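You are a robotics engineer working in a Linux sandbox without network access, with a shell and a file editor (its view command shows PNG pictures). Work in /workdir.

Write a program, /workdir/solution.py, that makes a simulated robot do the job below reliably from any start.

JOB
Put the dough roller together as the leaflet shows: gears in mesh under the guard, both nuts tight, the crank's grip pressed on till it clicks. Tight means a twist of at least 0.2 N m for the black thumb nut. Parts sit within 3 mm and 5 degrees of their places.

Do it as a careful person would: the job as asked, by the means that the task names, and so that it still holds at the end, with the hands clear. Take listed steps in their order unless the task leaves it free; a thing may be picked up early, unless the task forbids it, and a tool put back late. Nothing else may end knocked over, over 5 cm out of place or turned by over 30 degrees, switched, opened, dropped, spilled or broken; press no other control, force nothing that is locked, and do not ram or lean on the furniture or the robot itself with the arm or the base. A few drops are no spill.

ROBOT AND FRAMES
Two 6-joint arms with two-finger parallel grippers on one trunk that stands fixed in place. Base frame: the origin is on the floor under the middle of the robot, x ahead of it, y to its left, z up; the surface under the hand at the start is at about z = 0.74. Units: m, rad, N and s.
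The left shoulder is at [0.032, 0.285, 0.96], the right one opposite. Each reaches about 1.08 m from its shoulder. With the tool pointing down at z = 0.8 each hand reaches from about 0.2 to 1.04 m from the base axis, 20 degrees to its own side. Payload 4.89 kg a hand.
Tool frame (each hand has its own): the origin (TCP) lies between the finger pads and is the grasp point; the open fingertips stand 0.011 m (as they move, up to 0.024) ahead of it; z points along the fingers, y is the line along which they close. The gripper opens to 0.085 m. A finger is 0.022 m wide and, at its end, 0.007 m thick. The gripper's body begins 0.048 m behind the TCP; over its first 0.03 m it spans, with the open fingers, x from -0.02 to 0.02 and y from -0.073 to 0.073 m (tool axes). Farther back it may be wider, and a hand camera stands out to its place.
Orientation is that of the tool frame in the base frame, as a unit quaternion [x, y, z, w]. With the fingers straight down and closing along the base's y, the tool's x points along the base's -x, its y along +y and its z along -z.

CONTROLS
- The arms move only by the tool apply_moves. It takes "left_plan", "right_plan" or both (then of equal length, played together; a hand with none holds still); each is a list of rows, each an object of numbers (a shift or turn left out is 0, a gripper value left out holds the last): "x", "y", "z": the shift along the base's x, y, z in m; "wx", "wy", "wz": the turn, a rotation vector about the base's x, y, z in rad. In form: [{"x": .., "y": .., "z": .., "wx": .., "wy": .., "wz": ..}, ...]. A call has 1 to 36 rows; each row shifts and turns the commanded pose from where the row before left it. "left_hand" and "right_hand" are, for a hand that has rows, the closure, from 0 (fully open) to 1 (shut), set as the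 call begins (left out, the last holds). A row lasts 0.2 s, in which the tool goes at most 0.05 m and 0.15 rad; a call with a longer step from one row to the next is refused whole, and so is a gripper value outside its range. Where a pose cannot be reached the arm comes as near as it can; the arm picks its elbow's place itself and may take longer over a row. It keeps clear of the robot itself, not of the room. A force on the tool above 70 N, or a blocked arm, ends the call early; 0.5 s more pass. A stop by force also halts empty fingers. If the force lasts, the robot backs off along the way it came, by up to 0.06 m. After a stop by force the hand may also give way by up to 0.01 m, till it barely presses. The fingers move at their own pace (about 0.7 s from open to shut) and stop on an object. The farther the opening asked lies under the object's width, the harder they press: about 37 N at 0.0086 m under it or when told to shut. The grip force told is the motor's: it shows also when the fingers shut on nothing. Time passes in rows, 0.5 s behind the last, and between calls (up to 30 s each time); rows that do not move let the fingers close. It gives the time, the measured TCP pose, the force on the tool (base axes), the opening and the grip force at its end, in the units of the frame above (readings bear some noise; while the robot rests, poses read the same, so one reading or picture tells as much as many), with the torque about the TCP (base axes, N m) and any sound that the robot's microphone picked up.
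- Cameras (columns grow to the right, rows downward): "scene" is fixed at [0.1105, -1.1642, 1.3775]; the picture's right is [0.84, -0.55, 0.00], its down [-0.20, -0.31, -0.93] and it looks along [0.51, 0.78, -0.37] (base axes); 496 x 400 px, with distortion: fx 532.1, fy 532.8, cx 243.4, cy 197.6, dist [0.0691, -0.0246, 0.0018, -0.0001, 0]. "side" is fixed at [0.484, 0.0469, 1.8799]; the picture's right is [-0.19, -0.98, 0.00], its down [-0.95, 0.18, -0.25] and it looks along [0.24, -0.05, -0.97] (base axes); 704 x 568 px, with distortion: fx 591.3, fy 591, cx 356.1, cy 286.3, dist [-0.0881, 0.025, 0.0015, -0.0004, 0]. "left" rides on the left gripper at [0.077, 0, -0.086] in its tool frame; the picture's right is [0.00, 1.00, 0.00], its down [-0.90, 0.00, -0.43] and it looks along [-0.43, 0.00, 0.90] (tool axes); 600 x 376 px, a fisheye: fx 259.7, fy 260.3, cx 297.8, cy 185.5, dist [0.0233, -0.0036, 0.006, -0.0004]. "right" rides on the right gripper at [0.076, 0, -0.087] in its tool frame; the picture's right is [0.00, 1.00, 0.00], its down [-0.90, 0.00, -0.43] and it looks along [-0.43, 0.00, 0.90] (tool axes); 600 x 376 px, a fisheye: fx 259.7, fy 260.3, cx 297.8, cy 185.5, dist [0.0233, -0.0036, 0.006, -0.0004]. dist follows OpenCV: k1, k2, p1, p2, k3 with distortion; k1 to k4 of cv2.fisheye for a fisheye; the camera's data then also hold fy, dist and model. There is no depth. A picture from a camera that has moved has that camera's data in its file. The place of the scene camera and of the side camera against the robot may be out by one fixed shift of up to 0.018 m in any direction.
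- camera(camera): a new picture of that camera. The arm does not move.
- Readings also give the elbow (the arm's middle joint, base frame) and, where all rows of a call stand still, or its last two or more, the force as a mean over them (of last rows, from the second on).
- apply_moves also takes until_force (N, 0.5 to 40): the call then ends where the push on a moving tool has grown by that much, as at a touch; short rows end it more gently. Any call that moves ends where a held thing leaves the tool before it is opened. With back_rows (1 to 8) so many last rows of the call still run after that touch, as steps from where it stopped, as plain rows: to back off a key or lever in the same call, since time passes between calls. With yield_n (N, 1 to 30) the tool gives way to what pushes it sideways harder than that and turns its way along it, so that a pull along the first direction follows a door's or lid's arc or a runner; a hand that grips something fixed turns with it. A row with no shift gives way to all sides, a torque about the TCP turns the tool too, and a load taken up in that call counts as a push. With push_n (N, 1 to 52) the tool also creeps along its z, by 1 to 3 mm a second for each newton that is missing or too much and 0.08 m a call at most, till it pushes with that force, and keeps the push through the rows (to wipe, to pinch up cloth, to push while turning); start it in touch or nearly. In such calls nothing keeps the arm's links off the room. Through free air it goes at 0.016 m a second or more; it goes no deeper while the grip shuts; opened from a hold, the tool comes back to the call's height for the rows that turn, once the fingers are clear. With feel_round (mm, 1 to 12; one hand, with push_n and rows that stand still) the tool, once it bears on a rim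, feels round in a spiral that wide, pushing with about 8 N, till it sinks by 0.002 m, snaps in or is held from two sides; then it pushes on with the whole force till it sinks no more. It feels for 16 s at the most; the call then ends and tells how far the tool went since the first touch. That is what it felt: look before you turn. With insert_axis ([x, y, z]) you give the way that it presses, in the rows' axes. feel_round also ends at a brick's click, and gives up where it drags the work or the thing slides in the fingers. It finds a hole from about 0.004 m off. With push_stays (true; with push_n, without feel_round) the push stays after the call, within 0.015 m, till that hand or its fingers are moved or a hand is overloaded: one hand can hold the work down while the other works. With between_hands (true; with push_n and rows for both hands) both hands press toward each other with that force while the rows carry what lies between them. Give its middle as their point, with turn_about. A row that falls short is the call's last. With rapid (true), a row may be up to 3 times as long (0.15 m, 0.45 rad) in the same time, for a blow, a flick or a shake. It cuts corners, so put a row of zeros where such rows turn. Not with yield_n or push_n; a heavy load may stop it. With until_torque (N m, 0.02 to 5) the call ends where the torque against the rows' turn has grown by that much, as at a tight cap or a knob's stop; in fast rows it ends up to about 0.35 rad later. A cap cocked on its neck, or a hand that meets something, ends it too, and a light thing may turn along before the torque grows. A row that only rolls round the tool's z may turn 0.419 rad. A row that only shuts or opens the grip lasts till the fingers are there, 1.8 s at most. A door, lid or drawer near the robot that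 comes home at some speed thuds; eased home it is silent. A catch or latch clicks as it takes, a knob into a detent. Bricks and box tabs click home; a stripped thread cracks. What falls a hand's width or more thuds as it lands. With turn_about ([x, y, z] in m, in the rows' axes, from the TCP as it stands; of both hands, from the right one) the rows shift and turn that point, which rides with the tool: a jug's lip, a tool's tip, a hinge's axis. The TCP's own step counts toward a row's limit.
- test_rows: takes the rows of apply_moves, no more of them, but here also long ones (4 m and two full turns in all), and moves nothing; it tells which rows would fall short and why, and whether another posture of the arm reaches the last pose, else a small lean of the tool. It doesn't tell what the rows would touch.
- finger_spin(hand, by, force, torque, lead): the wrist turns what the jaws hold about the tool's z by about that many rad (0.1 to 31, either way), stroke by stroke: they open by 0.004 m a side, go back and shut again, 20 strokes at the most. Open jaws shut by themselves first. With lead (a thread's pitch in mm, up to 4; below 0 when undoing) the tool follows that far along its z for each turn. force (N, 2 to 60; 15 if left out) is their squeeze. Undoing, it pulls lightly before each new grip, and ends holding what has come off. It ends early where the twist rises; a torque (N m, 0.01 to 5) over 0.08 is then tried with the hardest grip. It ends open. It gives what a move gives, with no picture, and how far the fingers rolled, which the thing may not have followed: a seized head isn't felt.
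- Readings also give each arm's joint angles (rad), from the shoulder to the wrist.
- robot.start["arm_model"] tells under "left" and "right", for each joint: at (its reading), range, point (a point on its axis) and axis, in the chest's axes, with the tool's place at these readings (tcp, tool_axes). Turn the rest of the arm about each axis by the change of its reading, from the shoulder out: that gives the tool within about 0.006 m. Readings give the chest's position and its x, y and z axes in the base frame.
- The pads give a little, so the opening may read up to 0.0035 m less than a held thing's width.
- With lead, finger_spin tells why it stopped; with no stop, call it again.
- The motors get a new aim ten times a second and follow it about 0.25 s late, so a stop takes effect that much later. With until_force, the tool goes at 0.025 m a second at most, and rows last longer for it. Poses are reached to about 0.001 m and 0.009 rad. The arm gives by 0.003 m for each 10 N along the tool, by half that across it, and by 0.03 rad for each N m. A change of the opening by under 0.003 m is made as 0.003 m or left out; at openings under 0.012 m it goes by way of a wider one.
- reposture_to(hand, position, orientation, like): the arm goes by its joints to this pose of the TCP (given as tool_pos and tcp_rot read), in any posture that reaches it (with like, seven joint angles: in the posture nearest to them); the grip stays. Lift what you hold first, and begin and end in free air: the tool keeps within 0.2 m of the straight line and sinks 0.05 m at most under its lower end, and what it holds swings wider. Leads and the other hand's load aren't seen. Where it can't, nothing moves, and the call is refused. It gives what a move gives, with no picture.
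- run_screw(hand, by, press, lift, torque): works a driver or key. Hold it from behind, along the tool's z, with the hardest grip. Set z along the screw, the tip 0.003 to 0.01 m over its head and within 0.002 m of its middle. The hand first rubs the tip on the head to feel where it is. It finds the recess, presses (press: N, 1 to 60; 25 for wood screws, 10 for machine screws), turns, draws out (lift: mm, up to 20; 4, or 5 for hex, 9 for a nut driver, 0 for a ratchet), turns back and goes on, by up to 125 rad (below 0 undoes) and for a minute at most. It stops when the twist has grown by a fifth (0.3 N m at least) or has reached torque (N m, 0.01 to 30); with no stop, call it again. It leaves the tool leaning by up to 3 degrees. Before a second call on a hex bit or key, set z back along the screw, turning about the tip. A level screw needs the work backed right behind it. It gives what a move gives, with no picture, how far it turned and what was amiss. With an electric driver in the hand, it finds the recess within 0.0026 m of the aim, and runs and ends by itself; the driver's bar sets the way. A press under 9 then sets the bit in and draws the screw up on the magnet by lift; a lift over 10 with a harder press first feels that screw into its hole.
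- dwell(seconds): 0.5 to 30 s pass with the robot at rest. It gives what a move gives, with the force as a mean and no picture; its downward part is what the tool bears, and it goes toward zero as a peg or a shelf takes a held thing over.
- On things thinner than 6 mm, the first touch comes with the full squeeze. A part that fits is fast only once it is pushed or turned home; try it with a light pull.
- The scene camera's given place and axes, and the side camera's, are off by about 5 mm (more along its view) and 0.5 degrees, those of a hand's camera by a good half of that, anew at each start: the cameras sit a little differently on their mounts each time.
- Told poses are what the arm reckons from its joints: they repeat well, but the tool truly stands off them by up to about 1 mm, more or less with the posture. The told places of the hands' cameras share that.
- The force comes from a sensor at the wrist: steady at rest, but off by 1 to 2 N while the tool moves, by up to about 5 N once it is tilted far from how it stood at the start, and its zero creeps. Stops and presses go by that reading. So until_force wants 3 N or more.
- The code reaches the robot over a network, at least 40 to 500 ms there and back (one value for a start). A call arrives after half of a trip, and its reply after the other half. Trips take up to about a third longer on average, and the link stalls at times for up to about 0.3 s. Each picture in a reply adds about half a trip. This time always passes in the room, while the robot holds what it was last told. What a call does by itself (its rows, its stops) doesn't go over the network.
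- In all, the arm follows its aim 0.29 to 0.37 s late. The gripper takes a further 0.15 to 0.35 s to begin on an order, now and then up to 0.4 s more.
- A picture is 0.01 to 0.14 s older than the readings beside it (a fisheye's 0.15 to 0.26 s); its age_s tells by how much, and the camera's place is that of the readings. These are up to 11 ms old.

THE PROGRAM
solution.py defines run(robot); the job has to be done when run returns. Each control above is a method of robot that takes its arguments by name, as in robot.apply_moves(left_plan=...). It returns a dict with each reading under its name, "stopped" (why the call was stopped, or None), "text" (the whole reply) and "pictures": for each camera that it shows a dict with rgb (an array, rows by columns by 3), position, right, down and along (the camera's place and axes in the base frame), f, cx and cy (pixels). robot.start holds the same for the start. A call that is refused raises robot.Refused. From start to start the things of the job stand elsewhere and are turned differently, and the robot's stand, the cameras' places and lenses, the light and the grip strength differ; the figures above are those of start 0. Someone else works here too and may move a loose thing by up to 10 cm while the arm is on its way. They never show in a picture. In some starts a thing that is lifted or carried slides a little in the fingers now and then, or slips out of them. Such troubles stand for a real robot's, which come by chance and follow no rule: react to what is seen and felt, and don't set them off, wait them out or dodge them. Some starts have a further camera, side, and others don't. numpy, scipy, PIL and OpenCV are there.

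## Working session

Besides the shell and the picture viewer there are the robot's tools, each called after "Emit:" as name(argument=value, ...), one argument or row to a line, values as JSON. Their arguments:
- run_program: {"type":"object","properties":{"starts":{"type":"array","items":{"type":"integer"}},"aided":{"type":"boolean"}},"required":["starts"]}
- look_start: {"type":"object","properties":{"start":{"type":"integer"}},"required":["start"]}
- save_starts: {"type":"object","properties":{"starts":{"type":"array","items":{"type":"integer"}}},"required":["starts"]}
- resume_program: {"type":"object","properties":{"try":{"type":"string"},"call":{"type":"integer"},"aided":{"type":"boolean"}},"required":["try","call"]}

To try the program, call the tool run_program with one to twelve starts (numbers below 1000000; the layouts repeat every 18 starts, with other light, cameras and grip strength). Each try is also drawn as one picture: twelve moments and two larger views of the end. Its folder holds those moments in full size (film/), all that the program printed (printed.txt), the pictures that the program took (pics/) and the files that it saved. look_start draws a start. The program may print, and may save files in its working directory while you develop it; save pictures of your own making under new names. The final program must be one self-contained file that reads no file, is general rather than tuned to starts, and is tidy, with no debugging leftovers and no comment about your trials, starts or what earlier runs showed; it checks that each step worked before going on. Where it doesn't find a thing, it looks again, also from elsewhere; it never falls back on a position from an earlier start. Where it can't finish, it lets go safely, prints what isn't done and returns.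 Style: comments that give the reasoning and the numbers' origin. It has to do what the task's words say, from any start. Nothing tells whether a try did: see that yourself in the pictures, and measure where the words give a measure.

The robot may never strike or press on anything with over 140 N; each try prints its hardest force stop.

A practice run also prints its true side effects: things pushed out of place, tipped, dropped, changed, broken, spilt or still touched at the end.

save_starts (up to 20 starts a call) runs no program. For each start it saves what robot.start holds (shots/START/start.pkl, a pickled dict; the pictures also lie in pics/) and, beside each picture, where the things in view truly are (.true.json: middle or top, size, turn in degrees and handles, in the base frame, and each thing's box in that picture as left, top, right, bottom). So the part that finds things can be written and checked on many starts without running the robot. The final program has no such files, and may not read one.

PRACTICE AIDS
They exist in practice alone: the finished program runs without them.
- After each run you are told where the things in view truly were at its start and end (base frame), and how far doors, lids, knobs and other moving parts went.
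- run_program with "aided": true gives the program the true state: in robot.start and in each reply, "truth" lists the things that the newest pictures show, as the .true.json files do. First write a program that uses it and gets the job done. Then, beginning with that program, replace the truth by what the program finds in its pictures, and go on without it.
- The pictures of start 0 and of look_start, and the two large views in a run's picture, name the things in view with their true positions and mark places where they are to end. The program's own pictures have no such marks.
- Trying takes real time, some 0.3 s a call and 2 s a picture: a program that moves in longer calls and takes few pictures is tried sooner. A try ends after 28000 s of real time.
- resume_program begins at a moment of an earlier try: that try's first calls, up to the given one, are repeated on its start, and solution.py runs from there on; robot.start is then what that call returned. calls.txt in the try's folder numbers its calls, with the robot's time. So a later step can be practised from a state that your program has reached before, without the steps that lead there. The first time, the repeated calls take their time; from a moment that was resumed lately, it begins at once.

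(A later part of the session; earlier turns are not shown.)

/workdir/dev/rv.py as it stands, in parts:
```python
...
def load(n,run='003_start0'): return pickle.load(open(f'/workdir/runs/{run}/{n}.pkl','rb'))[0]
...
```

```bash
cd /workdir; cat src/d_view.py; cat dev/t12.py; cat dev/dry.py
```

```text
# ---------------------------------------------------------------------------------------------
# Pictures, and fitting shapes to their edges
# ---------------------------------------------------------------------------------------------

class View:
    """A hand's picture. Its camera is the told one, corrected by the mount that was measured for it."""

    # Pixels closer together than this hardly tell more than one, as the lens blurs them.
    CELL = 3

    def __init__(self, name, picture, mounts, tool=None, opening=None, known=()):
        """known holds the (shape, pose) items that are known to stand on the table."""
        self.name, self.mounts, self.tool, self.opening, self.known = name, mounts, tool, opening, known
        self.rgb = np.asarray(picture["rgb"])
        axes = np.stack([picture[k] for k in ("right", "down", "along")], 1)
        self.told = pose(Rotation.from_matrix(axes).as_matrix(), picture["position"])
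        self.focal = np.array([picture["f"], picture["fy"]])
        self.centre, self.dist = np.array([picture["cx"], picture["cy"]]), picture["dist"]
        self.slack = np.eye(4)
        self.smooth = cv2.GaussianBlur(self.rgb.astype(np.float32), (0, 0), 0.7)
        self._colours = {}

    def open_pixels(self):
        """1 where the picture shows the room, 0 where it shows the own hand or the lens's rim."""
        rows, columns = np.indices(self.rgb.shape[:2])
        mask = self.inside(np.dstack([columns, rows])).astype(np.uint8)
        for solid in gripper_shape(self.opening).solids:
            outline = cv2.convexHull(self.project(apply(self.tool, solid.corners)).astype(np.int32))
            cv2.fillConvexPoly(mask, outline, 0)
        return cv2.erode(mask, np.ones((11, 11)))

    def table_colour(self):
        """The commonest of the bright, warm colours below the camera: that of the table's top."""
        x, y = np.meshgrid(*[np.linspace(-0.8, 0.8, 40)] * 2)
        eye, rays = self.camera[:3, 3], np.c_[x.ravel(), y.ravel(), -np.ones(x.size)] + 0.5 * self.camera[:3, 2]
        points = eye + rays * (FLOOR - eye[2]) / rays[:, 2:]
        bare = self.free(points, self.known)
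        pixels = self.project(points[bare] if bare.sum() > 30 else points)[None]
        colours = self.sample(self.smooth, pixels)[self.sample(self.open_pixels, pixels, cv2.INTER_NEAREST) > 0]
        light = colours[:, 1]
        colours = colours[light >= 0.72 * np.percentile(light, 85)]
        warmth = (colours[:, 0] + 8) / (colours[:, 2] + 8)
        return np.median(colours[warmth >= np.percentile(warmth, 85) - 0.1], 0)

    @property
    def worth(self):
        """A picture in which the table is blown out shows little of the pale parts."""
        return 1 - 0.8 * ramp(self.table_colour[1], 235, 253)

    def colour(self, name):
        if name not in self._colours:
            self._colours[name] = (255 * colour_match(name, self.smooth, self.table_colour)).astype(np.uint8)
        return self._colours[name]

    @property
    def camera(self):
        return self.told @ self.mounts[self.name] @ self.slack

    def _bent(self, angle):
        """OpenCV's fisheye model: how many focal lengths from the centre a ray at that angle shows."""
        k, a2 = self.dist, np.minimum(angle, 1.4) ** 2
        return angle * (1 + a2 * (k[0] + a2 * (k[1] + a2 * (k[2] + a2 * k[3]))))

    def project(self, points):
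        x, y, z = np.moveaxis(apply(inverse(self.camera), points), -1, 0)
        radius = np.hypot(x, y) + 1e-12
        scale = self._bent(np.arctan2(radius, z)) / radius
        return np.stack([x * scale, y * scale], -1) * self.focal + self.centre

    def cells(self):
        """One pixel of each open cell, as (row, column), and its ray in the camera's axes."""
        pixels = self.CELL * np.argwhere(self.open_pixels[::self.CELL, ::self.CELL])
        flat, angles = (pixels[:, ::-1] - self.centre) / self.focal, np.linspace(0, 1.4, 100)
        angle = np.interp(np.linalg.norm(flat, axis=1), self._bent(angles), angles)
        return pixels, np.c_[unit(flat) * np.sin(angle)[:, None], np.cos(angle)]

    def pixels_per_metre(self, point):
        return self.focal[0] / np.linalg.norm(point - self.camera[:3, 3])

    def inside(self, pixels, margin=4):
        height, width = self.rgb.shape[:2]
        u, v = pixels[..., 0], pixels[..., 1]
        # The lens's image circle just fills the picture's width.
        return ((u > margin) & (u < width - 1 - margin) & (v > margin) & (v < height - 1 - margin)
                & (np.linalg.norm(pixels - self.centre, axis=-1) < 0.485 * width - margin))

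    def sample(self, image, pixels, how=cv2.INTER_LINEAR):
        pixels = pixels.astype(np.float32)
        return cv2.remap(image, pixels[..., 0], pixels[..., 1], how, borderMode=cv2.BORDER_REPLICATE)

    def free(self, points, others):
        """Whether points show in the picture, past the own gripper and the (shape, pose) others."""
        eye = self.camera[:3, 3]
        good = self.inside(self.project(points))
        blockers = [(shape, T, 0.3 * MM) for shape, T in others]
        if self.tool is not None:
            blockers.append((gripper_shape(self.opening), self.tool, 1.2 * MM))
        for shape, T, grow in blockers:
            back = inverse(T)
            good[good] = ~shape.hides(apply(back, eye), apply(back, points[good]), grow)
        return good

    def visible_edges(self, shape, T, others=()):
        """The shape's edge samples that show here, with their tangents, in the shape's frame."""
        eye = apply(inverse(T), self.camera[:3, 3])
        points, tangents = shape.outline(eye)
        good = np.abs((unit(points - eye) * tangents).sum(1)) < 0.96
        good[good] = self.free(apply(T, points[good]), others)
        good[good] = ~shape.hides(eye, points[good])
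        return points[good], tangents[good]

    def share_shown(self, shape, T, others):
        """How much of the shape's edges the others leave to be seen."""
        return len(self.visible_edges(shape, T, others)[0]) / (len(self.visible_edges(shape, T)[0]) + 1)

    def edge_frames(self, points, tangents):
        """Pixels, edge normals, and how far each edge moves along its normal per metre of shift."""
        pixels = self.project(points[:, None] + np.r_[np.zeros((1, 3)), 1e-5 * np.eye(3)])
        rates = (pixels[:, 1:] - pixels[:, :1]) / 1e-5
        along = unit(np.einsum("nk,nkj->nj", tangents, rates))
        normals = np.c_[-along[:, 1], along[:, 0]]
        return pixels[:, 0], normals, np.einsum("nkj,nj->nk", rates, normals)

    def find_edges(self, pixels, normals, reach):
        """The offset (px) of the likeliest edge along each normal, and its strength from 0 to 1."""
        stride = 0.5
        count = int(np.ceil((reach + 1.5) / stride))
        offsets = np.arange(-count, count + 1) * stride
        line = pixels[:, None] + offsets[:, None] * normals[:, None]
        side = 1.2 * np.c_[normals[:, 1], -normals[:, 0]][:, None]
        left, middle, right = (self.sample(self.smooth, line + s * side, cv2.INTER_CUBIC) for s in (-1, 0, 1))
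        profile = (left + middle + right) / 3
        slope = np.linalg.norm(profile[:, 2:] - profile[:, :-2], axis=2)
        sideways = np.linalg.norm(right - left, axis=2)[:, 2:-2] / 2.4
        before, here, after = slope[:, :-2], slope[:, 1:-1], slope[:, 2:]
        # An edge counts where it peaks, stands out of the grain and runs the way the model's does.
        strength = here ** 2 / (here ** 2 + 6.0 ** 2 + (2.5 * sideways) ** 2) * ((here >= before) & (here > after))
        merit = strength * (here + 1e-3) ** 0.3 * np.exp(-0.5 * (offsets[2:-2] / (0.7 * reach)) ** 2)
        pick = np.arange(len(pixels)), merit.argmax(1)
        bend = np.minimum(before[pick] - 2 * here[pick] + after[pick], -1e-6)
        fine = np.clip(0.5 * (before[pick] - after[pick]) / bend, -0.5, 0.5)
        return offsets[2:-2][pick[1]] + fine * stride, strength[pick]

    def edge_terms(self, T, edges, reach):
        """Least-squares terms of edges at pose T: base-frame points, rates, offsets and weights."""
        points = apply(T, edges[0])
        pixels, normals, rates = self.edge_frames(points, edges[1] @ T[:3, :3].T)
        return (points, rates, *self.find_edges(pixels, normals, reach))


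def twist_rows(points, rates, origin):
    return np.c_[rates, np.cross(points - origin, rates)]


def robust_step(rows, offsets, strength, scale, prior, pull):
    """A step that fits the offsets, disregarding those that stay far off (Geman-McClure weights)."""
    step = np.zeros(rows.shape[1])
    for width in (2.0 * scale, 1.4 * scale, scale, scale):
        weight = strength / (1 + ((offsets - rows @ step) / width) ** 2) ** 2
        normal = (rows.T * weight) @ rows + np.diag(prior)
        step = np.linalg.solve(normal, (rows.T * weight) @ offsets + prior * pull)
    return step, normal


def fit(shape, T, views, others, give, reaches, axes=np.eye(3), pivot=None):
    """The pose near T at which the shape's edges best match the views'.

    give holds how far T may be off along (mm) and about (degrees) the three axes, which pass
    through the shape's middle or a pivot in its frame. reaches holds how far (mm) edges are
    looked for in each round."""
    basis = np.kron(np.eye(2), axes)
    # Neighbouring samples err alike, so each counts as if it were 1.5 px off, not 0.3.
    prior = (1.5 / (np.asarray(give, float) * np.repeat([MM, np.pi / 180], 3))) ** 2
    middle = shift(*(shape.middle if pivot is None else pivot))
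    start, seen_at, edges = T @ middle, None, []
    for reach in reaches:
        if seen_at is None or np.abs(apply(T, shape.corners) - apply(seen_at, shape.corners)).max() > 1.5 * MM:
            seen_at, edges = T, [(view, view.visible_edges(shape, T, others)) for view in views]
        origin, terms = (T @ middle)[:3, 3], []
        for view, samples in edges:
            if len(samples[0]):
                pixels = float(np.clip(reach * MM * view.pixels_per_metre(origin), 2, 14))
                points, rates, offsets, strength = view.edge_terms(T, samples, pixels)
                scale = max(0.5, pixels / 3)
                terms.append(np.c_[twist_rows(points, rates, origin) @ basis, offsets, strength, 0 * offsets + scale])
        if not terms:
            break
        terms = np.concatenate(terms)
        step, _ = robust_step(terms[:, :6], *terms[:, 6:].T, prior, twist_between(T @ middle, start) @ basis)
        T = twisted(T @ middle, basis @ step) @ inverse(middle)
    return T


def edge_support(shape, T, view, others):
    """How well the picture bears out each of the shape's visible edge samples, from 0 to 1, and at which pixel."""
    points, tangents = view.visible_edges(shape, T, others)
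    if not len(points):
        return np.zeros(0), np.zeros((0, 2))
    pixels, normals, _ = view.edge_frames(apply(T, points), tangents @ T[:3, :3].T)
    offsets, strength = view.find_edges(pixels, normals, 2.5)
    support = strength / (1 + (offsets / 1.1) ** 4)
    return support, pixels + normals * (offsets * (support > 0.3))[:, None]
exec(open('/workdir/dev/t9.py').read().split("if __name__")[0])
import re
def L(*a): pass
P=leaflet_places(K)[-1]
for run in sys.argv[1:]:
  for d in sorted(glob.glob(f'/workdir/runs/{run}*')):
    txt=open(d+'/log.txt').read(); r=d.split('/')[-1]
    ns=sorted({int(m) for m in re.findall(r'\[(\d+)\]\s+fitted crank grip',txt)})[:7]
    out=[];t=time.time()
    for n in ns:
        try: v,W,E=eyes_for(r,n); E.locate_frame(v)
        except Exception as e: continue
        c=W.all(K.crank)[0]; g=W.all(K.grip)[0]
        if g.seat is None or c.seat is None: continue
        known=roll_of(c.seat); P.seat=crank_seat(known)@GRIP_ON_CRANK
        q=E.locate_fitted(g,v,P.likely_seats(g.seat))/K.grip.clarity
        _,y,z=apply(inverse(W.frame.pose@DRIVE_SEAT),g.middle); roll=np.degrees(np.arctan2(y,-z))
        dd,a=K.grip.misfit(g.seat,crank_seat(roll)@GRIP_ON_CRANK)
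        out.append(f'{n}: {known:.1f}>{roll:.1f} q{q:.2f} d{dd*1e3:.1f}')
    print(r[-7:],' | '.join(out),f'{(time.time()-t)/max(1,len(ns)):.1f}s')
src=open('/workdir/dev/plan.py').read();exec(src[:src.index("if __name__")])
import traceback
Eyes.measure=lambda *a,**k:True
Eyes._gone=lambda *a:False
Eyes.refutes=lambda *a:False
Eyes.locate_frame=lambda *a:None
def lh(s,hand,view,bound_for=None,twice=False):
    if twice or (bound_for is not None and os.environ.get('ALL') and not getattr(s,'was',0) is s.mover.loads[hand][0]):
        s.was=s.mover.loads[hand][0];pts=apply(s.was.pose,s.was.kind.spheres[:,:3]);target=pts.mean(0)
        try:
            side=s.mover.look_at(pts,0.2,(20,35,50),(OTHER[hand],),[view]*3,[s.was],joints_for(hand,np.array([view.tool,bound_for])))
            a,b=side.camera[:3,3]-target,view.camera[:3,3]-target;LOG[-1]+=f'(s{np.degrees(np.arccos(unit(a)@unit(b))):.0f},{np.linalg.norm(a)*100:.0f})'
        except Setback as e: LOG[-1]+=f'(NOSIDE {str(e)[:12]})'
Eyes.locate_held=lh
import os
Eyes.locate_fitted=lambda *a:1.
Job.screw=lambda s,p,h,*a:(s.arms.slide(h,s.arms.aim[h]@shift(z=-.002)),s.tight_nuts.append(p))
Eyes.crank_roll=lambda *a:0.
_hr=Eyes.hexagon_roll
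Eyes.hexagon_roll=lambda s:_hr(s)*0
_pp=Job.pressing_poses
def pp(s):
    r=_pp(s);LOG.append('NOHOLD' if r[2] is None else f'hold{((inverse(s.world.frame.pose)@r[2])[:3,3]*1e3).round()}{np.degrees(np.arccos(-r[2][2,2]*.99999)):.0f}');return r
Job.pressing_poses=pp
_pg=Job.press_grip
def pg(s):
    h=_pg(s);s.arms.sounds.append('snap');LOG.append(f'push:{h[0]}{np.degrees(np.arccos(-s.arms.tool(h)[2,2]*.99999)):.0f}');return h
Job.press_grip=pg
fit_roll=lambda k,T,*a:T
_grab=Handler.grab;LOG=[]
def grab(s,hand,thing,j,play,alone=True):
    grasp,width=thing.kind.grasps[j],thing.kind.widths[j]
    s.arms.robot.stopw=width;_grab(s,hand,thing,j,play,alone)
    t=s.arms.tool(hand);LOG.append(f'{thing.kind.name.split()[-1][:3]}:{hand[0]}{np.degrees(np.arccos(-t[2,2]*.99999)):.0f}'+'n'*(play<.005))
Handler.grab=grab
_am=Mock.apply_moves
def am(s,**k):
    for h in HANDS:
        if k.get(h+'_hand')==1: k[h+'_hand']=1-s.stopw/.085
    return _am(s,**k)
Mock.apply_moves=am
_rel=Handler.release
def rel(s,hand,play):
    LOG[-1]+=f'>{np.degrees(np.arccos(-s.arms.tool(hand)[2,2]*.99999)):.0f}'+'n'*(play<.005);_rel(s,hand,play)
Handler.release=rel
_lw=Trip.low_start
def lw(s,*a):
    w=_lw(s,*a)
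    if os.environ.get('LOW'):
        d=np.linalg.norm((tool_at(s.hand,s.start)-tool_at(s.hand,s.goal))[:2,3])
        LOG[-1]+=f'[{d*100:.0f}:'+('-' if not w else ''.join(str(round((s._height(q)-.05)/.025)) for q in w)+f',s{np.linalg.norm((tool_at(s.hand,w[-1])-tool_at(s.hand,s.goal))[:2,3])*100:.0f}')+']'
    return w
Trip.low_start=lw
Job.prepare=lambda s:None
Job.ATTEMPTS=1
_chk=Job.check
def chk(s,place,views,**k):
    th=place.thing;s.world.move(th,th.kind.nearest_turn(s.world.frame.pose@place.seat,th.pose));_chk(s,place,views,**k)
Job.check=chk
if __name__=='__main__':
  for s in map(int,sys.argv[1:]):
    t0=time.time();r,J=mockjob(s);LOG.clear()
    try: J.work()
    except Setback as e: LOG.append('FAIL '+str(e)+' '+' '.join(f.name for f in traceback.extract_tb(e.__traceback__)[3:]))
    print(s,r.calls,r.pics,f'{r.rows/5:.0f}s cpu{time.time()-t0:.0f}',*LOG)
```

```bash
cd /workdir; cat src/i_find.py; cat dev/t9.py | head -40
```

```text
# ---------------------------------------------------------------------------------------------
# Finding things by outline and colour
# ---------------------------------------------------------------------------------------------

def ramp(value, zero, one):
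    return np.clip((value - zero) / (one - zero), 0, 1)


def colour_match(colour, rgb, table):
    """How well pixels match a colour, from 0 to 1. Colours are logarithms of ratios to the table's
    own, which takes out exposure and cast; the bounds enclose what the parts were seen to span."""
    red, light, blue = np.moveaxis(np.log(rgb + 8) - np.log(table + 8), -1, 0)
    red, blue = red - light, blue - light
    cool = blue - red
    if colour == "blue":
        return ramp(cool, 0.25, 0.5)
    if colour == "red":
        return ramp(red, 0.22, 0.38) * ramp(blue, -0.35, -0.2)
    if colour == "gold":
        return ramp(blue, -0.12, -0.3) * ramp(light, 0.1, -0.1)
    if colour == "brown":
        return ramp(red, 0.04, 0.13) * ramp(red, 0.5, 0.38) * ramp(blue, -0.32, -0.2) * ramp(light, -0.25, -0.5)
    if colour == "dark":
        return ramp(light, -0.2, -0.5) * ramp(cool, -0.05, 0.05) * ramp(cool, 0.5, 0.35)
    if colour == "table":
        return ramp(np.abs(cool), 0.11, 0.05) * ramp(light, -0.5, -0.3)
    if colour == "wood":
        return ramp(cool, -0.06, -0.16) * ramp(light, -0.7, -0.4)
    # Steel and white plastic are just a little cooler than the table, or blown out.
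    cooler = np.maximum(ramp(cool, -0.03, 0.08), 0.7 * ramp(rgb.min(-1), 235, 250))
    return cooler * ramp(cool, 0.45, 0.3) * ramp(light, -1.0, -0.6)


class Overhead:
    """What the views show on level planes, as if seen from straight above, in cells of 3 mm."""

    CELL, LAYER, DIRECTIONS = 3 * MM, 8 * MM, 8

    def __init__(self, views, floor, low, high):
        self.views, self.floor, self.low = views, floor, np.array(low)
        self.size = 8 * np.ceil((np.array(high) - low) / self.CELL / 8).astype(int)
        self.maps = {}

    def _warp(self, view, layer):
        """The view's pixels under each cell and their weights, worked out for every eighth cell."""
        x, y = np.meshgrid(*(self.low[k] + self.CELL * (np.arange(0, self.size[k], 8) + 3.5) for k in (0, 1)),
                           indexing="ij")
        points = np.stack([x, y, 0 * x + self.floor + layer * self.LAYER], -1)
        sight = points - view.camera[:3, 3]
        slant = (sight[..., :2] ** 2).sum(-1) / sight[..., 2] ** 2
        weight = view.worth * np.exp(-slant) / (sight ** 2).sum(-1) * (sight @ view.camera[:3, 2] > 0)
        pixels, weight = (cv2.resize(a.astype(np.float32), tuple(map(int, self.size[::-1])))
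                          for a in (view.project(points), weight))
        return pixels, weight * cv2.remap(view.open_pixels, pixels, None, cv2.INTER_NEAREST)

    def _blend(self, layer, measure):
        total, weights = 0, 1e-3
        for view in self.views:
            pixels, weight = self._warp(view, layer)
            if weight.max() > 0:
                total, weights = total + measure(view, pixels) * weight[..., None], weights + weight
        return total / weights[..., None] if np.ndim(total) else np.zeros((*self.size, 2), np.float32)

    @staticmethod
    def _edge_field(view, pixels):
        """Gradients with doubled angles, so that both signs agree, and with their length capped."""
        flat = cv2.remap(view.smooth, pixels, None, cv2.INTER_LINEAR)
        dx, dy = cv2.Sobel(flat, -1, 0, 1, scale=0.125), cv2.Sobel(flat, -1, 1, 0, scale=0.125)
        xx, yy, xy = (cv2.transform(p, np.ones((1, 3))) for p in (dx * dx, dy * dy, dx * dy))
        return np.dstack([xx - yy, 2 * xy]) / (xx + yy + 10.0 ** 2)[..., None]

    def evidence(self, layer, channel):
        """A map, from 0 to 255, of a colour (by name) or of edges (by their normal's direction)."""
        if (layer, channel) not in self.maps:
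            if isinstance(channel, str):
                found = {channel: self._blend(layer, lambda view, pixels: cv2.remap(
                    view.colour(channel), pixels, None, cv2.INTER_LINEAR)[..., None])[..., 0]}
            else:
                field = self._blend(layer, self._edge_field)
                found = {k: 255 * cv2.dilate(field @ np.float32([np.cos(a), np.sin(a)]), np.ones((3, 3)))
                         for k, a in enumerate(np.arange(self.DIRECTIONS) * 2 * np.pi / self.DIRECTIONS)}
            self.maps.update({(layer, k): np.clip(v, 0, 255).astype(np.uint8) for k, v in found.items()})
        return self.maps[layer, channel]

    def _mean_evidence(self, points, channels):
        """For each cell, the mean evidence at these points, taken from that cell."""
        total = np.zeros(self.size, np.uint16)
        for (i, j), z, channel in zip(np.round(points[:, :2] / self.CELL).astype(int), points[:, 2], channels):
            rows, columns = self.size
            source = self.evidence(int(round(z / self.LAYER)), channel)
            total[max(-i, 0):rows - max(i, 0), max(-j, 0):columns - max(j, 0)] += \
                source[max(i, 0):rows - max(-i, 0), max(j, 0):columns - max(-j, 0)]
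        return total * np.float32(1 / 255 / len(points))

    def proposals(self, kind, rest, count, free):
        """The likeliest poses of a kind that lies this way, at cells whose middles pass free()."""
        eye = apply(inverse(rest), 0.7 * EZ)
        points, tangents = kind.shape.outline(eye)
        level = (np.abs(tangents @ rest[2, :3]) < 0.3) & ~kind.shape.hides(eye, points)
        points, tangents = (some(a[level], 60) for a in (points, tangents))
        patches = [(colour, apply(rest, some(inner, 20))) for colour, inner in kind.patches]
        for _, inner in patches:
            inner[:, 2] = np.round(inner[:, 2] / self.LAYER / 2) * self.LAYER * 2
        # Turns in steps that move the farthest point by two cells.
        span = np.linalg.norm(apply(rest, points)[:, :2], axis=1).max()
        best, best_yaw = np.zeros(self.size, np.float32), np.zeros(self.size, np.float32)
        for yaw in np.linspace(0, 360, max(24, int(np.pi * span / self.CELL)), endpoint=False):
            T = turn(EZ, yaw) @ rest
            along = tangents @ T[:3, :3].T
            normals = np.round(np.arctan2(along[:, 0], -along[:, 1]) / np.pi * self.DIRECTIONS).astype(int)
            score = self._mean_evidence(apply(T, points), (normals % self.DIRECTIONS).tolist())
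            for colour, inner in patches:
                score *= 0.15 + self._mean_evidence(apply(turn(EZ, yaw), inner), [colour] * len(inner))
            best_yaw[score > best] = yaw
            best = np.maximum(best, score)
        # Likenesses in the leaflet's print or on the next table have none of our table round them.
        around = (span + 0.02) * np.array([T[:3, 0] for T in spun(EZ, 16)])
        best *= 0.3 + 0.7 * ramp(self._mean_evidence(around, ["table"] * 16), 0.1, 0.45)
        cells = np.argwhere((best == cv2.dilate(best, np.ones((7, 7)))) & (best > 0.05))
        cells = cells[np.argsort(-best[tuple(cells.T)])][:400]
        spots = np.c_[self.low + cells * self.CELL, np.full(len(cells), self.floor)]
        keep = free(spots + apply(rest, kind.shape.middle))
        return [(best[i, j], shift(*spot) @ turn(EZ, best_yaw[i, j]) @ rest)
                for (i, j), spot in zip(cells[keep][:count], spots[keep])]


def some(rows, count):
    return rows[np.linspace(0, len(rows) - 1, min(count, len(rows))).astype(int)]


def best_views(kind, T, views, others, count):
    """The views that show the most of a thing, and the largest."""
    points = apply(T, some(kind.patches[0][1], 20))
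    worth = [view.worth * view.pixels_per_metre(points.mean(0)) ** 2 * view.free(points, others).mean()
             for view in views]
    return [views[k] for k in np.argsort(worth)[::-1][:count] if worth[k] > 0.1 * max(worth)]


def judge(kind, T, views, others):
    """How well the views bear out a kind at T, from 0 to 1, and the weight of the evidence.

    The weight grows with each edge sample that is found and shrinks with each that is missing,
    so it tells between two poses that look much alike."""
    support = np.concatenate([np.zeros(0)] + [edge_support(kind.shape, T, view, others)[0] for view in views])
    shares = []
    for colour, points in kind.patches:
        points = apply(T, points)
        matches = [view.sample(view.colour(colour), view.project(points[free])[None])[0] / 255
                   for view in views for free in [view.free(points, others)] if free.any()]
        shares += [np.concatenate(matches).mean()] if matches else []
    if len(support) < 8:
        return 0.0, -1e3
    return support.mean() * np.sqrt(min(shares, default=1)), (support - 0.4).sum()


def credit(kind, T, view, others):
    """A score that tells between the ways in which a thing may lie. Each cell of the picture counts
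    once: for the pose if it shows the edge or the colour that it should, else against it."""
    support, pixels = edge_support(kind.shape, T, view, others)
    cells, numbers = np.unique(np.round(pixels / view.CELL), axis=0, return_inverse=True)
    best = np.zeros(len(cells))
    np.maximum.at(best, numbers.ravel(), support)
    colour, camera = kind.patches[0][0], inverse(T) @ view.camera
    # Pale parts are too like the table for their outline to tell anything.
    if colour == "pale":
        return (best - 0.4).sum()
    pixels, rays = view.cells
    depths = kind.shape.entry(camera[:3, 3], apply(camera, rays), 0)
    shown = depths < 1
    shown[shown] = view.free(apply(view.camera, rays[shown] * (depths[shown, None] - MM)), others)
    return (best - 0.4).sum() + (view.colour(colour)[tuple(pixels[shown].T)] / 255 - 0.5).sum()


def flipped(kind, T, rests):
    """The other ways in which a thing could lie in the same box, of those that are allowed."""
    for flip in kind.flips:
        for S, rest in itertools.product(kind.turns, rests):
            # The turn from the resting pose has to be one about the vertical, or nearly.
            tip = T @ flip @ S @ inverse(rest)
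            if tip[2, 2] > np.cos(np.radians(12)):
                x, y, _ = apply(T, kind.shape.middle)
                yield pose(levelled(tip)[:3, :3], (x, y, kind.footing(T) - kind.footing(rest))) @ rest
                break


def refine(kind, T, views, others, off, rests=(), askew=0.15, lead=0.0):
    """Fits a thing that lies within off (mm) of T and within askew (mm and degrees) of its height
    and level, also the other ways round (those that rests allow, if it lies flat), over which earlier
    views give T a lead in credit. Returns the best pose, its quality and its lead."""
    give = (off, off, askew, askew, askew, 8)
    reaches = [reach for reach in (12, 8, 5, 3) if reach <= off] + [2, 1]
    T = fit(kind.shape, T, views, others, give, reaches)
    flips = T @ kind.flips if askew > 1 else flipped(kind, T, rests)
    rivals = [T] + [fit(kind.shape, U, views, others, give, reaches[-3:]) for U in flips]
    if len(rivals) > 1:
        # A pose that reaches into something by more than the error of the views is the less likely.
        credits = np.array([sum(credit(kind, U, view, others) for view in views) + lead * (U is T)
                            - 60 * ramp(sunk(apply(U, kind.spheres[:, :3]), others), 2 * MM, 5 * MM) for U in rivals])
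        T, lead = rivals[credits.argmax()], np.diff(np.sort(credits))[-1]
    return T, judge(kind, T, views, others)[0], lead


def fit_roll(kind, T, views, others, rolls):
    """A roller's pose, turned about its axis as its teeth show; the fit starts from each of the rolls."""
    rivals = [fit(kind.shape, T @ turn(EX, roll), views, others, (0.5, 0.3, 0.3, 5, 0.2, 0.2), (1.5, 1, 0.7),
                  T[:3, :3]) for roll in rolls]
    return max(rivals, key=lambda U: judge(kind, U, views, others)[1])


def calibrate(shape, T, views, others, mounts):
    """Fits the frame's pose and both cameras' mounts to many views of it; returns the pose.

    Each view may also be off by itself a little, as the told tool pose is by up to 1 mm."""
    sizes = [(8, 8, 0.3, 0.03, 0.03, 3)] + [(4, 4, 4, 0.3, 0.3, 0.3)] * 2 + [(0.4, 0.4, 0.4, 0.04, 0.04, 0.04)] * len(views)
    prior = (1.5 / (np.array(sizes) * np.repeat([MM, np.pi / 180], 3))).ravel() ** 2
    total = np.zeros(len(prior))
    for count, reach in enumerate((9, 7, 5, 4, 3, 2, 2, 2)):
        if count % 3 == 0:
            edges = [view.visible_edges(shape, T, others) for view in views]
        blocks = []
        for k, (view, samples) in enumerate(zip(views, edges)):
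            if len(samples[0]):
                points, rates, offsets, strength = view.edge_terms(T, samples, reach)
                rows = np.zeros((len(points), len(sizes), 6))
                rows[:, 0] = twist_rows(points, rates, T[:3, 3])
                rows[:, 1 + HANDS.index(view.name)] = rows[:, 3 + k] = \
                    -twist_rows(points, rates, view.camera[:3, 3]) @ np.kron(np.eye(2), view.camera[:3, :3])
                blocks.append(np.c_[rows.reshape(len(points), -1), offsets, strength])
        terms = np.concatenate(blocks)
        step, _ = robust_step(terms[:, :-2], *terms[:, -2:].T, max(0.5, reach / 3), prior, -total)
        total += step
        frame_step, *steps = step.reshape(-1, 6)
        T = twisted(T, frame_step)
        for hand, twist in zip(HANDS, steps):
            mounts[hand] = mounts[hand] @ twisted(np.eye(4), twist)
        for view, twist in zip(views, steps[2:]):
            view.slack = view.slack @ twisted(np.eye(4), twist)
    return T
exec(open('/workdir/dev/lv.py').read())
import types,time
def L(*a): print(*a)
def eyes_for(run,n):
    v,W=load(run,n); E=Eyes.__new__(Eyes); E.world=W;E.kinds=K
    E.mover=types.SimpleNamespace(loads={v.name:v.load},gripper=lambda h:(gripper_shape(v.opening),v.tool))
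    return v,W,E
def side(E,v,run,n):
    s,_=load(run,n); W=E.world;frame=W.frame
    others=W.items(frame)+[E.mover.gripper(v.name)]
    T=fit(frame.kind.shape,frame.pose,[s],others,(2,2,2,.15,.15,.3),(4,3,2,1,.7)); s.slack=inverse(s.camera)@frame.pose@inverse(T)@s.camera; return s
if __name__=='__main__':
    run,n=sys.argv[1],int(sys.argv[2]); v,W,E=eyes_for(run,n); E.locate_frame(v)
    vs=[v]; t=time.time(); q,T,b=E._fit_held(v.name,vs); print(q,b,time.time()-t)
    ims=[overlay(v,[(v.load[0].kind.shape,T)],span=.08,N=420)]
    if len(sys.argv)>3:
        vs.append(side(E,v,run,int(sys.argv[3]))); q,T,b=E._fit_held(v.name,vs); print(q,b)
        ims+=[overlay(x,[(v.load[0].kind.shape,T)],span=.08,N=420) for x in vs]
    sheet(ims,len(ims))
```

```bash
cd /workdir; grep -n "fitted" dev/debug.py; grep -h "fitted" runs/029_start60/log.txt | tail -40
```

```text
86:@_wrap(Eyes, 'locate_fitted')
88:    views = [view]; T = s.world.frame.pose @ seats[0]; q = f(s, thing, view, seats); L('  fitted', thing.kind.name, f'q{q/thing.kind.clarity:.2f}', _tw(T, thing.pose, s.world.frame.pose[:3, :3]), 'seat', (inverse(s.world.frame.pose) @ thing.pose)[:3, 3] * 1e3); _shot('f', views[-1], thing); return q
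143:        if s.world.fitted: Siting.arrange = lambda s: None
[541]   fitted guard q0.62 [-0.05 -0.26  0.21] [ 0.04  0.18 -0.83] seat [107.45  -0.26  14.21]
[543]   fitted guard q1.10 [-0.7  -0.86  2.5 ] [0.47 0.24 0.38] seat [106.8   -0.86  16.5 ]
[545]   fitted guard q1.19 [-0.56  0.53  2.06] [-0.47  0.26  0.19] seat [106.94   0.53  16.06]
[576]   fitted guard q1.18 [-0.4   0.21  2.62] [ 0.03  0.14 -0.07] seat [107.1    0.21  16.62]
[578]   fitted guard q0.68 [-0.03 -0.11  0.16] [ 0.05  0.18 -0.75] seat [107.47  -0.11  14.16]
[580]   fitted guard q1.08 [-0.45 -0.51  2.55] [0.66 0.14 0.28] seat [107.05  -0.51  16.55]
[582]   fitted guard q1.18 [-0.65  0.44  2.08] [-0.53  0.28 -0.02] seat [106.85   0.44  16.08]
[613]   fitted guard q1.20 [-0.53  0.23  2.65] [ 0.03  0.32 -0.03] seat [106.97   0.23  16.65]
[615]   fitted guard q0.63 [-0.08 -0.35  0.21] [-0.02  0.22 -0.71] seat [107.42  -0.35  14.21]
[617]   fitted guard q1.08 [-0.52 -0.69  2.46] [0.59 0.18 0.42] seat [106.98  -0.69  16.46]
[619]   fitted guard q1.19 [-0.48  0.57  2.  ] [-0.44  0.26  0.27] seat [107.02   0.57  16.  ]
[651]   fitted guard q1.18 [-0.31  0.27  2.62] [ 0.05  0.16 -0.02] seat [107.19   0.27  16.62]
[653]   fitted guard q0.65 [-0.03 -0.2   0.19] [ 0.01  0.19 -0.64] seat [107.47  -0.2   14.19]
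[655]   fitted guard q1.09 [-0.52 -0.62  2.48] [0.55 0.24 0.43] seat [106.98  -0.62  16.48]
[657]   fitted guard q1.19 [-0.46  0.33  2.06] [-0.59  0.27  0.41] seat [107.04   0.33  16.06]
[689]   fitted guard q1.17 [-0.52  0.43  2.67] [ 0.05  0.17 -0.1 ] seat [106.98   0.43  16.67]
[691]   fitted guard q0.68 [-0.06 -0.15  0.1 ] [ 0.01  0.19 -0.73] seat [107.44  -0.15  14.1 ]
[693]   fitted guard q1.09 [-0.64 -0.8   2.5 ] [0.47 0.25 0.16] seat [106.86  -0.8   16.5 ]
[695]   fitted guard q1.17 [-0.68  0.54  2.02] [-0.47  0.25 -0.02] seat [106.82   0.54  16.02]
[727]   fitted guard q1.15 [-0.12  0.13  0.38] [ 0.11 -0.2   0.01] seat [107.38   0.13  14.38]
[751]   fitted top plate q1.19 [-0.07  0.52  0.08] [ 0.64 -0.17  0.12] seat [ -0.07   0.52 166.78]
[781]   fitted thumb nut q1.08 [ 0.09  0.22 -0.43] [ 1.37 -0.1  -0.  ] seat [ 82.09 -19.78 174.47]
[809]   fitted thumb nut q1.03 [-0.41  0.13 -0.52] [ 1.28 -0.11 -0.  ] seat [-82.41  20.13 174.38]
[840]   fitted dough table q1.39 [-0.05 -0.37  1.61] [-0.1   0.12  0.27] seat [-0.05 59.63 15.61]
[913]   fitted dough table q1.27 [0.23 0.29 1.35] [-0.12  0.22  0.39] seat [  0.23 -59.71  15.35]
[952]   fitted crank q0.83 [-0.38  0.41 -0.34] [-0.09 -0.32  0.37] seat [-95.38   0.41  97.76]
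[955]   fitted crank q0.97 [ 0.62  0.86 -0.6 ] [-0.94  0.14 -0.11] seat [-94.38   0.86  97.5 ]
[993]   fitted crank grip q0.90 [-11.83   0.53   0.01] [-0.07 -0.28 -0.19] seat [-115.83    1.18   30.11]
[1018]   fitted crank grip q0.87 [-0.08 -0.08  0.05] [-0.   -0.29 -0.25] seat [-104.08    0.57   30.15]
[1021]   fitted crank grip q1.12 [ 1.6   0.29 -0.57] [ 0.   -0.13 -0.09] seat [-102.4     0.94   29.54]
[1029]   fitted guard q1.08 [0.29 0.67 0.05] [0.26 0.05 0.2 ] seat [107.79   0.67  14.05]
[1029]   fitted top plate q0.68 [-0.4   0.74 -0.38] [-1.82 -0.34  0.44] seat [ -0.4    0.74 166.32]
[1029]   fitted thumb nut q1.02 [ 0.67  0.26 -0.47] [ 0.55 -0.02  0.  ] seat [ 82.67 -19.74 174.43]
[1029]   fitted thumb nut q0.98 [-0.01  0.32 -0.33] [ 0.36 -0.05 -0.  ] seat [-82.01  20.32 174.57]
[1029]   fitted dough table q1.36 [ 0.51 -3.24  2.16] [-2.06  0.06  1.06] seat [ 0.51 56.76 16.16]
[1029]   fitted dough table q1.21 [-0.77  0.27  0.06] [0.13 0.22 0.08] seat [ -0.77 -59.73  14.06]
[1029]   fitted crank q0.00 [0. 0. 0.] [0. 0. 0.] seat [-95.    0.   98.1]
[1029]   fitted crank q0.72 [0.17 0.49 0.04] [-0.67  0.08 -0.08] seat [-94.83   0.49  98.14]
[1029]   fitted crank grip q0.53 [-2.94 -0.08 -0.02] [-0.   -0.01  0.04] seat [-106.94   -0.23   30.08]
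[1029]   fitted crank grip q1.20 [-0.08  0.52 -0.02] [-0.   -0.    0.09] seat [-104.08    0.37   30.08]
```

```bash
cd /workdir; ls runs/029_start60 | grep -v -E "^(o_|v_|s_)"; grep -h "fitted guard" runs/029_start*/log.txt runs/024_start*/log.txt | awk '{print $4, $NF}' | tr -d ']q' | awk '$1>0.9{print int($2*2+.5)/2}' | sort -n | uniq -c;  grep -h "fitted dough" runs/029_start*/log.txt runs/024_start*/log.txt | sed 's/ \]/]/g' | awk '{print $5, $NF}' | tr -d ']q' | awk '$1>0.9{print int($2*2+.5)/2}' | sort -n | uniq -c; grep -n "GUARD_FOOT\|TABLE_FOOT" src/*.py; sed -n 1,133p src/e_parts.py
```

```text
calls.txt
film
film.png
log.txt
pics
printed.txt
solution.py
      8 0
     12 14
     15 14.5
     10 16
     24 16.5
      1 17
      1 0
      1 13.5
      7 14
     20 14.5
     17 15
     15 15.5
      8 16
      1 19
src/e_parts.py:12:KEEPER_FOOT, PLATE_FOOT, NUT_FOOT, GUARD_FOOT, TABLE_FOOT = 140.8, 166.7, 174.9, 15.0, 15.0
src/o_places.py:107:        Place("guard", kinds.guard, at(107.3, 0, GUARD_FOOT), [(40, 0, 25), (0, 0, 18)], watch=EX),
src/o_places.py:113:        *(Place("dough table", kinds.table, at(0, s * 60, TABLE_FOOT), [(0, s * 25, 39), (0, 0, 18)], watch=s * EY)


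# ---------------------------------------------------------------------------------------------
# The parts. All sizes (mm) were measured by fitting these shapes to close-up pictures.
# The frame's origin is on the table midway between the posts; its x runs to the gears' end.
# ---------------------------------------------------------------------------------------------

BASE_TOP, LEDGE, POST_TOP, STUD_TOP = 14.0, 104.0, 166.0, 186.5
POST_X, STUD_Y = 82.0, 20.0
# Heights at which the fitted parts come to rest.
DRIVE_AXIS, BRONZE_FOOT, TOP_AXIS = 98.1, 104.8, 133.8
KEEPER_FOOT, PLATE_FOOT, NUT_FOOT, GUARD_FOOT, TABLE_FOOT = 140.8, 166.7, 174.9, 15.0, 15.0
# Where the drive roller's hexagon begins, and where the crank's hub comes to rest on it.
SHOULDER, HUB_FACE = -94.0, -95.0
CRANK_THROW, CRANK_THICKNESS, GRIP_LENGTH = 68.0, 9.0, 55.9


def notched(side, seat, top, half_width, chamfer, x0, x1):
    """One side of a shaft's seat: a wall with a chamfered lip and a bevel at its foot."""
    wall = [(6.4, seat), (half_width, seat), (half_width, top), (6.4 + chamfer, top), (6.4, top - chamfer)]
    bevel = [(6.4, seat), (3.0, seat), (6.4, seat + 3.4)]
    return [prism([(side * y, z) for y, z in section], x0, x1, "x") for section in (wall, bevel)]


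def frame_shape():
    solids = [prism(rounded(-97.8, 129.8, -94.9, 94.9, 11.5), 0, BASE_TOP + 0.1),
              box(98.6, 113.6, -23.9, 23.9, BASE_TOP + 0.1, 28.3),
              box(118.9, 124.2, -20, 20, BASE_TOP + 0.1, 28.3)]
    for s in (1, -1):
        x0, x1 = s * 75.4, s * 88.6
        solids += [box(x0, x1, -27.85, 27.85, BASE_TOP + 0.1, 91.3),
                   lathe([(POST_TOP, 3), (STUD_TOP - 1, 3), (STUD_TOP, 2)], (s * POST_X, -s * STUD_Y), creases=(2,))]
        for t in (1, -1):
            prong = [(12.1, LEDGE), (27.85, LEDGE), (27.85, POST_TOP), (14.1, POST_TOP), (12.1, POST_TOP - 2)]
            solids += [prism([(t * y, z) for y, z in prong], x0, x1, "x"),
                       lathe([(BASE_TOP, 4.9), (26, 4.9), (29, 3.1)], (s * 45, t * 60), creases=(0, 1)),
                       *notched(t, 91.3, LEDGE, 27.85, 2, x0, x1)]
    return Shape(solids, step=3)


def hexagon():
    """The drive roller's end, 10 mm across its flats, and the chamfer at its tip."""
    corner = np.arange(6) * np.pi / 3
    section = np.c_[np.cos(corner), np.sin(corner)]
    rim, tip = along_axis(*5.8 * section.T, -113.5, "x"), along_axis(*4.5 * section.T, -115, "x")
    return [prism(5.8 * section, -113.5, SHOULDER, "x"), Solid(np.r_[rim, tip], [*zip(tip, np.roll(tip, 1, 0))])]


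def roller_shape(drive):
    """Along x as in the frame. A tooth points along z; so does a flat of the drive roller's hexagon."""
    solids = [lathe([(-71.6, 15.9), (-70.7, 16.9), (70.7, 16.9), (71.6, 15.9)], axis="x", creases=(1, 2)),
              lathe([(71.6, 6), (96.9, 6)], axis="x"),
              lathe([(SHOULDER if drive else -92.3, 6), (-71.6, 6)], axis="x"),
              lathe([(96.9, 14), (106.9, 14)], axis="x", creases=())]
    solids += hexagon() * drive
    tooth = np.array([(13.5, -2.6), (17, -2.3), (20.2, -0.7), (20.2, 0.7), (17, 2.3), (13.5, 2.6)])
    solids += [prism(tooth @ turn(EZ, 30 * k)[:2, :2], 96.9, 106.9, "x") for k in range(12)]
    return Shape(solids, step=2.5)


def block_shape(height, seat=None):
    solids = [box(-10.45, 10.45, -11.25, 11.25, 0, seat or height)]
    for t in (1, -1):
        solids += [box(s * 7.55, s * 10.45, t * 11.25, t * 17.15, 0, height) for s in (1, -1)]
        if seat:
            solids += notched(t, seat, height, 11.25, 2.6, -10.45, 10.45)
    return Shape(solids, step=1.5)


def guard_shape():
    """Open below and toward -x."""
    return Shape([box(7.5, 10.5, -27.4, 27.4, 0, 146), box(-10.5, 7.5, -24.4, 24.4, 143, 146),
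                  box(-10.5, 7.5, 24.4, 27.4, 0, 146), box(-10.5, 7.5, -27.4, -24.4, 0, 146)], step=3)


def plate_shape():
    return Shape([prism(rounded(-91.9, 91.9, -28, 28, 4), 0, 8)],
                 [ring(radius, z, (s * POST_X, -s * STUD_Y)) for s in (1, -1) for z, radius in ((8, 3.4), (0, 4.5))],
                 step=2.5)


def nut_shape():
    return Shape([lathe([(5, 12.95), (14.4, 12.95)]), lathe([(0, 7.8), (5, 7.8)], creases=(0,))],
                 [ring(3.5, 14.4), ring(4.0, 0)], step=1.5)


def dough_table_shape():
    return Shape([box(-64.9, 64.9, -26, 26, 0, 3), box(-64.9, 64.9, -26, 26, 95.5, 98.5),
                  box(64.9, 68.9, -26, 26, 0, 116), box(-68.9, -64.9, -26, 26, 0, 116)],
                 [ring(5.4, z, (s * 45, 0)) for s in (1, -1) for z in (0, 3)], step=3)


def crank_shape():
    """The hub's socket opens toward -z; the arm runs along x."""
    return Shape([lathe([(0, 11.95), (21.8, 11.95), (22.6, 11.15)], creases=(0, 1)),
                  box(10, 61.5, -7, 7, 0, 8.8), lathe([(0, 9), (8.8, 9)], (CRANK_THROW, 0)),
                  lathe([(8.8, 4), (38.7, 4), (39.7, 3)], (CRANK_THROW, 0), creases=(0, 2))], step=1.5)


def grip_shape():
    """The bore opens toward -z."""
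    return Shape([lathe([(0, 8.95), (32, 11.45), (49.8, 11.45), (GRIP_LENGTH, 7.85)])], [ring(4.3, 0)], step=1.5)


def rack_shape():
    """The board under the rollers, which lie along its x."""
    chocks = [box(x - 5, x + 5, y - 20, y + 20, 8, 17) for x in (-50, 50) for y in (-36, 36)]
    return Shape([box(-75, 75, -65, 65, 0, 8)] + chocks, step=5)


def plate_board_shape():
    """The board under the top plate, with two battens, and a holder at its +x end."""
    battens = [box(x - 6, x + 6, -27, 27, 8, 15.5) for x in (-105, 15)]
    return Shape([box(-150, 150, -33, 33, 0, 8), box(97, 127, -23, 23, 8, 28)] + battens, step=5)


def on_leaflet(y, z, behind=0.0):
    """A point of the card, which leans back along +x by 30 degrees."""
    return (z - 5) * np.tan(np.radians(30)) + behind, y, z


def leaflet_shape():
    """The card on its foot. It is cut into strips, so that boxes fit it closely."""
    def strip(low, high):
        section = [on_leaflet(0, z, behind)[::2] for behind, z in ((0, low), (3, low), (3, high), (0, high))]
        return prism(section, -210, 210, "y")
    heights = np.linspace(5, 265, 9)
    return Shape([*map(strip, heights, heights[1:]), box(0, 193, -210, 210, 0, 5)], step=12)


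# Where the leaflet's pictures show the frame's blue base, as (y, z).
LEAFLET_BLUES = [(160, 180), (82, 178), (0, 178), (-80, 178), (-160, 178), (160, 100), (82, 100), (0, 100),
                 (-82, 100), (-183, 118), (130, 45), (-165, 25), (-165, 63)]
```

```bash
cd /workdir; ls shots | head -30; ls shots/0 shots/0/pics; python3 - <<'E'
import json,glob
f=sorted(glob.glob('shots/0/**/*.true.json',recursive=True))
for x in f[:4]:
    d=json.load(open(x)); 
    for t in (d if isinstance(d,list) else d.get('things',d)):
        if 'guard' in json.dumps(t) or 'dough table' in json.dumps(t): print(x[-25:],json.dumps(t)[:400])
E
grep -E "enter|fitted guard" runs/029_start60/log.txt | sed -n 7,30p
```

```text
0
1
10
11
12
13
14
15
16
17
2
3
4
5
6
7
8
9
shots/0:
pics
start.pkl

shots/0/pics:
000_left.json
000_left.png
000_left.true.json
000_right.json
000_right.png
000_right.true.json
000_scene.json
000_scene.png
000_scene.true.json
000_side.json
000_side.png
000_side.true.json
0/pics/000_left.true.json {"name": "red gear guard", "centre": [0.906, -0.511, 0.813], "size": [0.022, 0.055, 0.147], "yaw": -80.0, "tilt": 0, "foot_top_z": [0.74, 0.887], "box": [32, 243, 87, 309]}
0/pics/000_left.true.json {"name": "white dough table", "centre": [0.859, -0.218, 0.798], "size": [0.138, 0.052, 0.117], "yaw": -93.0, "tilt": 0, "foot_top_z": [0.74, 0.857], "box": [88, 241, 165, 293]}
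0/pics/000_left.true.json {"name": "white dough table", "centre": [1.008, -0.308, 0.798], "size": [0.138, 0.052, 0.117], "yaw": 37.0, "tilt": 0, "foot_top_z": [0.74, 0.857]}
/pics/000_right.true.json {"name": "red gear guard", "centre": [0.906, -0.511, 0.813], "size": [0.022, 0.055, 0.147], "yaw": -80.0, "tilt": 0, "foot_top_z": [0.74, 0.887], "box": [224, 215, 261, 294]}
/pics/000_right.true.json {"name": "white dough table", "centre": [0.859, -0.218, 0.798], "size": [0.138, 0.052, 0.117], "yaw": -93.0, "tilt": 0, "foot_top_z": [0.74, 0.857], "box": [364, 193, 462, 261]}
/pics/000_right.true.json {"name": "white dough table", "centre": [1.008, -0.308, 0.798], "size": [0.138, 0.052, 0.117], "yaw": 37.0, "tilt": 0, "foot_top_z": [0.74, 0.857], "box": [319, 239, 389, 329]}
/pics/000_scene.true.json {"name": "red gear guard", "centre": [0.906, -0.511, 0.813], "size": [0.022, 0.055, 0.147], "yaw": -80.0, "tilt": 0, "foot_top_z": [0.74, 0.887], "box": [376, 239, 406, 314]}
/pics/000_scene.true.json {"name": "white dough table", "centre": [0.859, -0.218, 0.798], "size": [0.138, 0.052, 0.117], "yaw": -93.0, "tilt": 0, "foot_top_z": [0.74, 0.857], "box": [261, 205, 312, 273]}
/pics/000_scene.true.json {"name": "white dough table", "centre": [1.008, -0.308, 0.798], "size": [0.138, 0.052, 0.117], "yaw": 37.0, "tilt": 0, "foot_top_z": [0.74, 0.857], "box": [339, 203, 372, 271]}
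0/pics/000_side.true.json {"name": "red gear guard", "centre": [0.906, -0.511, 0.813], "size": [0.022, 0.055, 0.147], "yaw": -80.0, "tilt": 0, "foot_top_z": [0.74, 0.887], "box": [574, 135, 625, 196]}
0/pics/000_side.true.json {"name": "white dough table", "centre": [0.859, -0.218, 0.798], "size": [0.138, 0.052, 0.117], "yaw": -93.0, "tilt": 0, "foot_top_z": [0.74, 0.857], "box": [420, 187, 504, 242]}
0/pics/000_side.true.json {"name": "white dough table", "centre": [1.008, -0.308, 0.798], "size": [0.138, 0.052, 0.117], "yaw": 37.0, "tilt": 0, "foot_top_z": [0.74, 0.857], "box": [448, 97, 529, 182]}
[347]   enter [0. 0. 0. 0.] 0.8
[352]   fitted guard q1.18 [-0.53  0.53  2.57] [ 0.04  0.26 -0.03] seat [106.97   0.53  16.57]
[354]   fitted guard q0.94 [-0.73 -1.04  0.32] [-0.05  0.1   0.55] seat [106.77  -1.04  14.32]
[356]   fitted guard q1.08 [-0.53 -0.56  2.56] [0.52 0.27 0.32] seat [106.97  -0.56  16.56]
[358]   fitted guard q1.18 [-0.53  0.62  1.94] [-0.47  0.22  0.32] seat [106.97   0.62  15.94]
[385]   enter [0. 0. 0. 0.] 1.3
[390]   fitted guard q1.19 [-0.44  0.13  2.64] [ 0.04  0.18 -0.01] seat [107.06   0.13  16.64]
[392]   fitted guard q0.66 [-0.11 -0.38  0.17] [-0.02  0.24 -0.74] seat [107.39  -0.38  14.17]
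[394]   fitted guard q1.09 [-0.75 -0.48  2.48] [0.71 0.34 0.26] seat [106.75  -0.48  16.48]
[396]   fitted guard q1.19 [-0.5   0.45  2.07] [-0.49  0.25  0.1 ] seat [107.     0.45  16.07]
[422]   enter [0. 0. 0. 0.] 1.4
[427]   fitted guard q1.17 [-0.36  0.04  2.6 ] [-0.03  0.16 -0.09] seat [107.14   0.04  16.6 ]
[429]   fitted guard q0.63 [-0.09 -0.27  0.17] [ 0.03  0.23 -0.8 ] seat [107.41  -0.27  14.17]
[431]   fitted guard q1.10 [-0.72 -0.7   2.53] [0.59 0.26 0.19] seat [106.78  -0.7   16.53]
[433]   fitted guard q1.20 [-0.53  0.51  2.05] [-0.43  0.25  0.02] seat [106.97   0.51  16.05]
[460]   enter [0. 0. 0. 0.] 1.5
[465]   fitted guard q1.20 [-0.4   0.19  2.68] [0.03 0.24 0.01] seat [107.1    0.19  16.68]
[467]   fitted guard q0.64 [-0.03 -0.24  0.26] [ 0.03  0.19 -0.74] seat [107.47  -0.24  14.26]
[469]   fitted guard q1.09 [-0.53 -0.74  2.45] [0.54 0.21 0.45] seat [106.97  -0.74  16.45]
[471]   fitted guard q1.18 [-0.34  0.6   1.89] [-0.45  0.22  0.32] seat [107.16   0.6   15.89]
[497]   enter [0. 0. 0. 0.] 1.3
[502]   fitted guard q1.20 [-0.49  0.81  2.59] [0.04 0.25 0.  ] seat [107.01   0.81  16.59]
[504]   fitted guard q0.68 [0.03 0.2  0.12] [ 0.04  0.2  -0.53] seat [107.53   0.2   14.12]
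[506]   fitted guard q1.11 [-0.39 -0.43  2.64] [0.46 0.24 0.48] seat [107.11  -0.43  16.64]
```

```bash
cd /workdir; for r in runs/029_start* runs/024_start*; do echo -n "$r: "; grep -E "fitted guard" $r/log.txt | awk '{printf "%s/%s ", $4, $NF}' | tr -d ']q' | cut -c1-100; echo; done
```

```text
runs/029_start57: 1.23/16.36 1.18/14.43 

runs/029_start58: 1.22/16.46 1.17/14.12 

runs/029_start59: 1.25/16.77 1.04/14.07 1.16/16.56 1.08/14.68 1.19/14.55 

runs/029_start60: 1.18/16.57 0.94/14.32 1.08/16.56 1.18/15.94 1.19/16.64 0.66/14.17 1.09/16.48 1.19/16.07 1.17/ 0.63/1

runs/029_start61: 1.28/14.56 0.87/14.17 

runs/029_start62: 0.78/14.46 0.81/14.05 0.91/14.27 

runs/029_start63: 1.26/14.36 1.07/14.14 

runs/029_start64: 1.25/16.63 1.24/16.01 1.04/14.12 0.48/14.31 

runs/029_start65: 1.31/14.43 0.58/14.16 

runs/029_start66: 1.26/14.42 1.11/14.08 

runs/024_start42: 1.28/14.42 

runs/024_start43: 1.25/14.39 0.93/ 

runs/024_start45: 
runs/024_start46: 1.26/ 0.32/14.22 1.19/14.19 

runs/024_start48: 1.21/16.56 0.86/ 1.21/14.09 1.06/ 

runs/024_start49: 1.27/16.48 0.79/16.97 1.17/ 

runs/024_start50: 1.29/14.44 0.26/14.11 1.02/13.93 

runs/024_start53: 1.12/16.29 1.14/14.28 0.89/14.39 1.05/14.04 

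runs/024_start54: 1.21/14.58 1.07/14.05 

runs/024_start56: 1.16/14.03 0.65/14.31 
```

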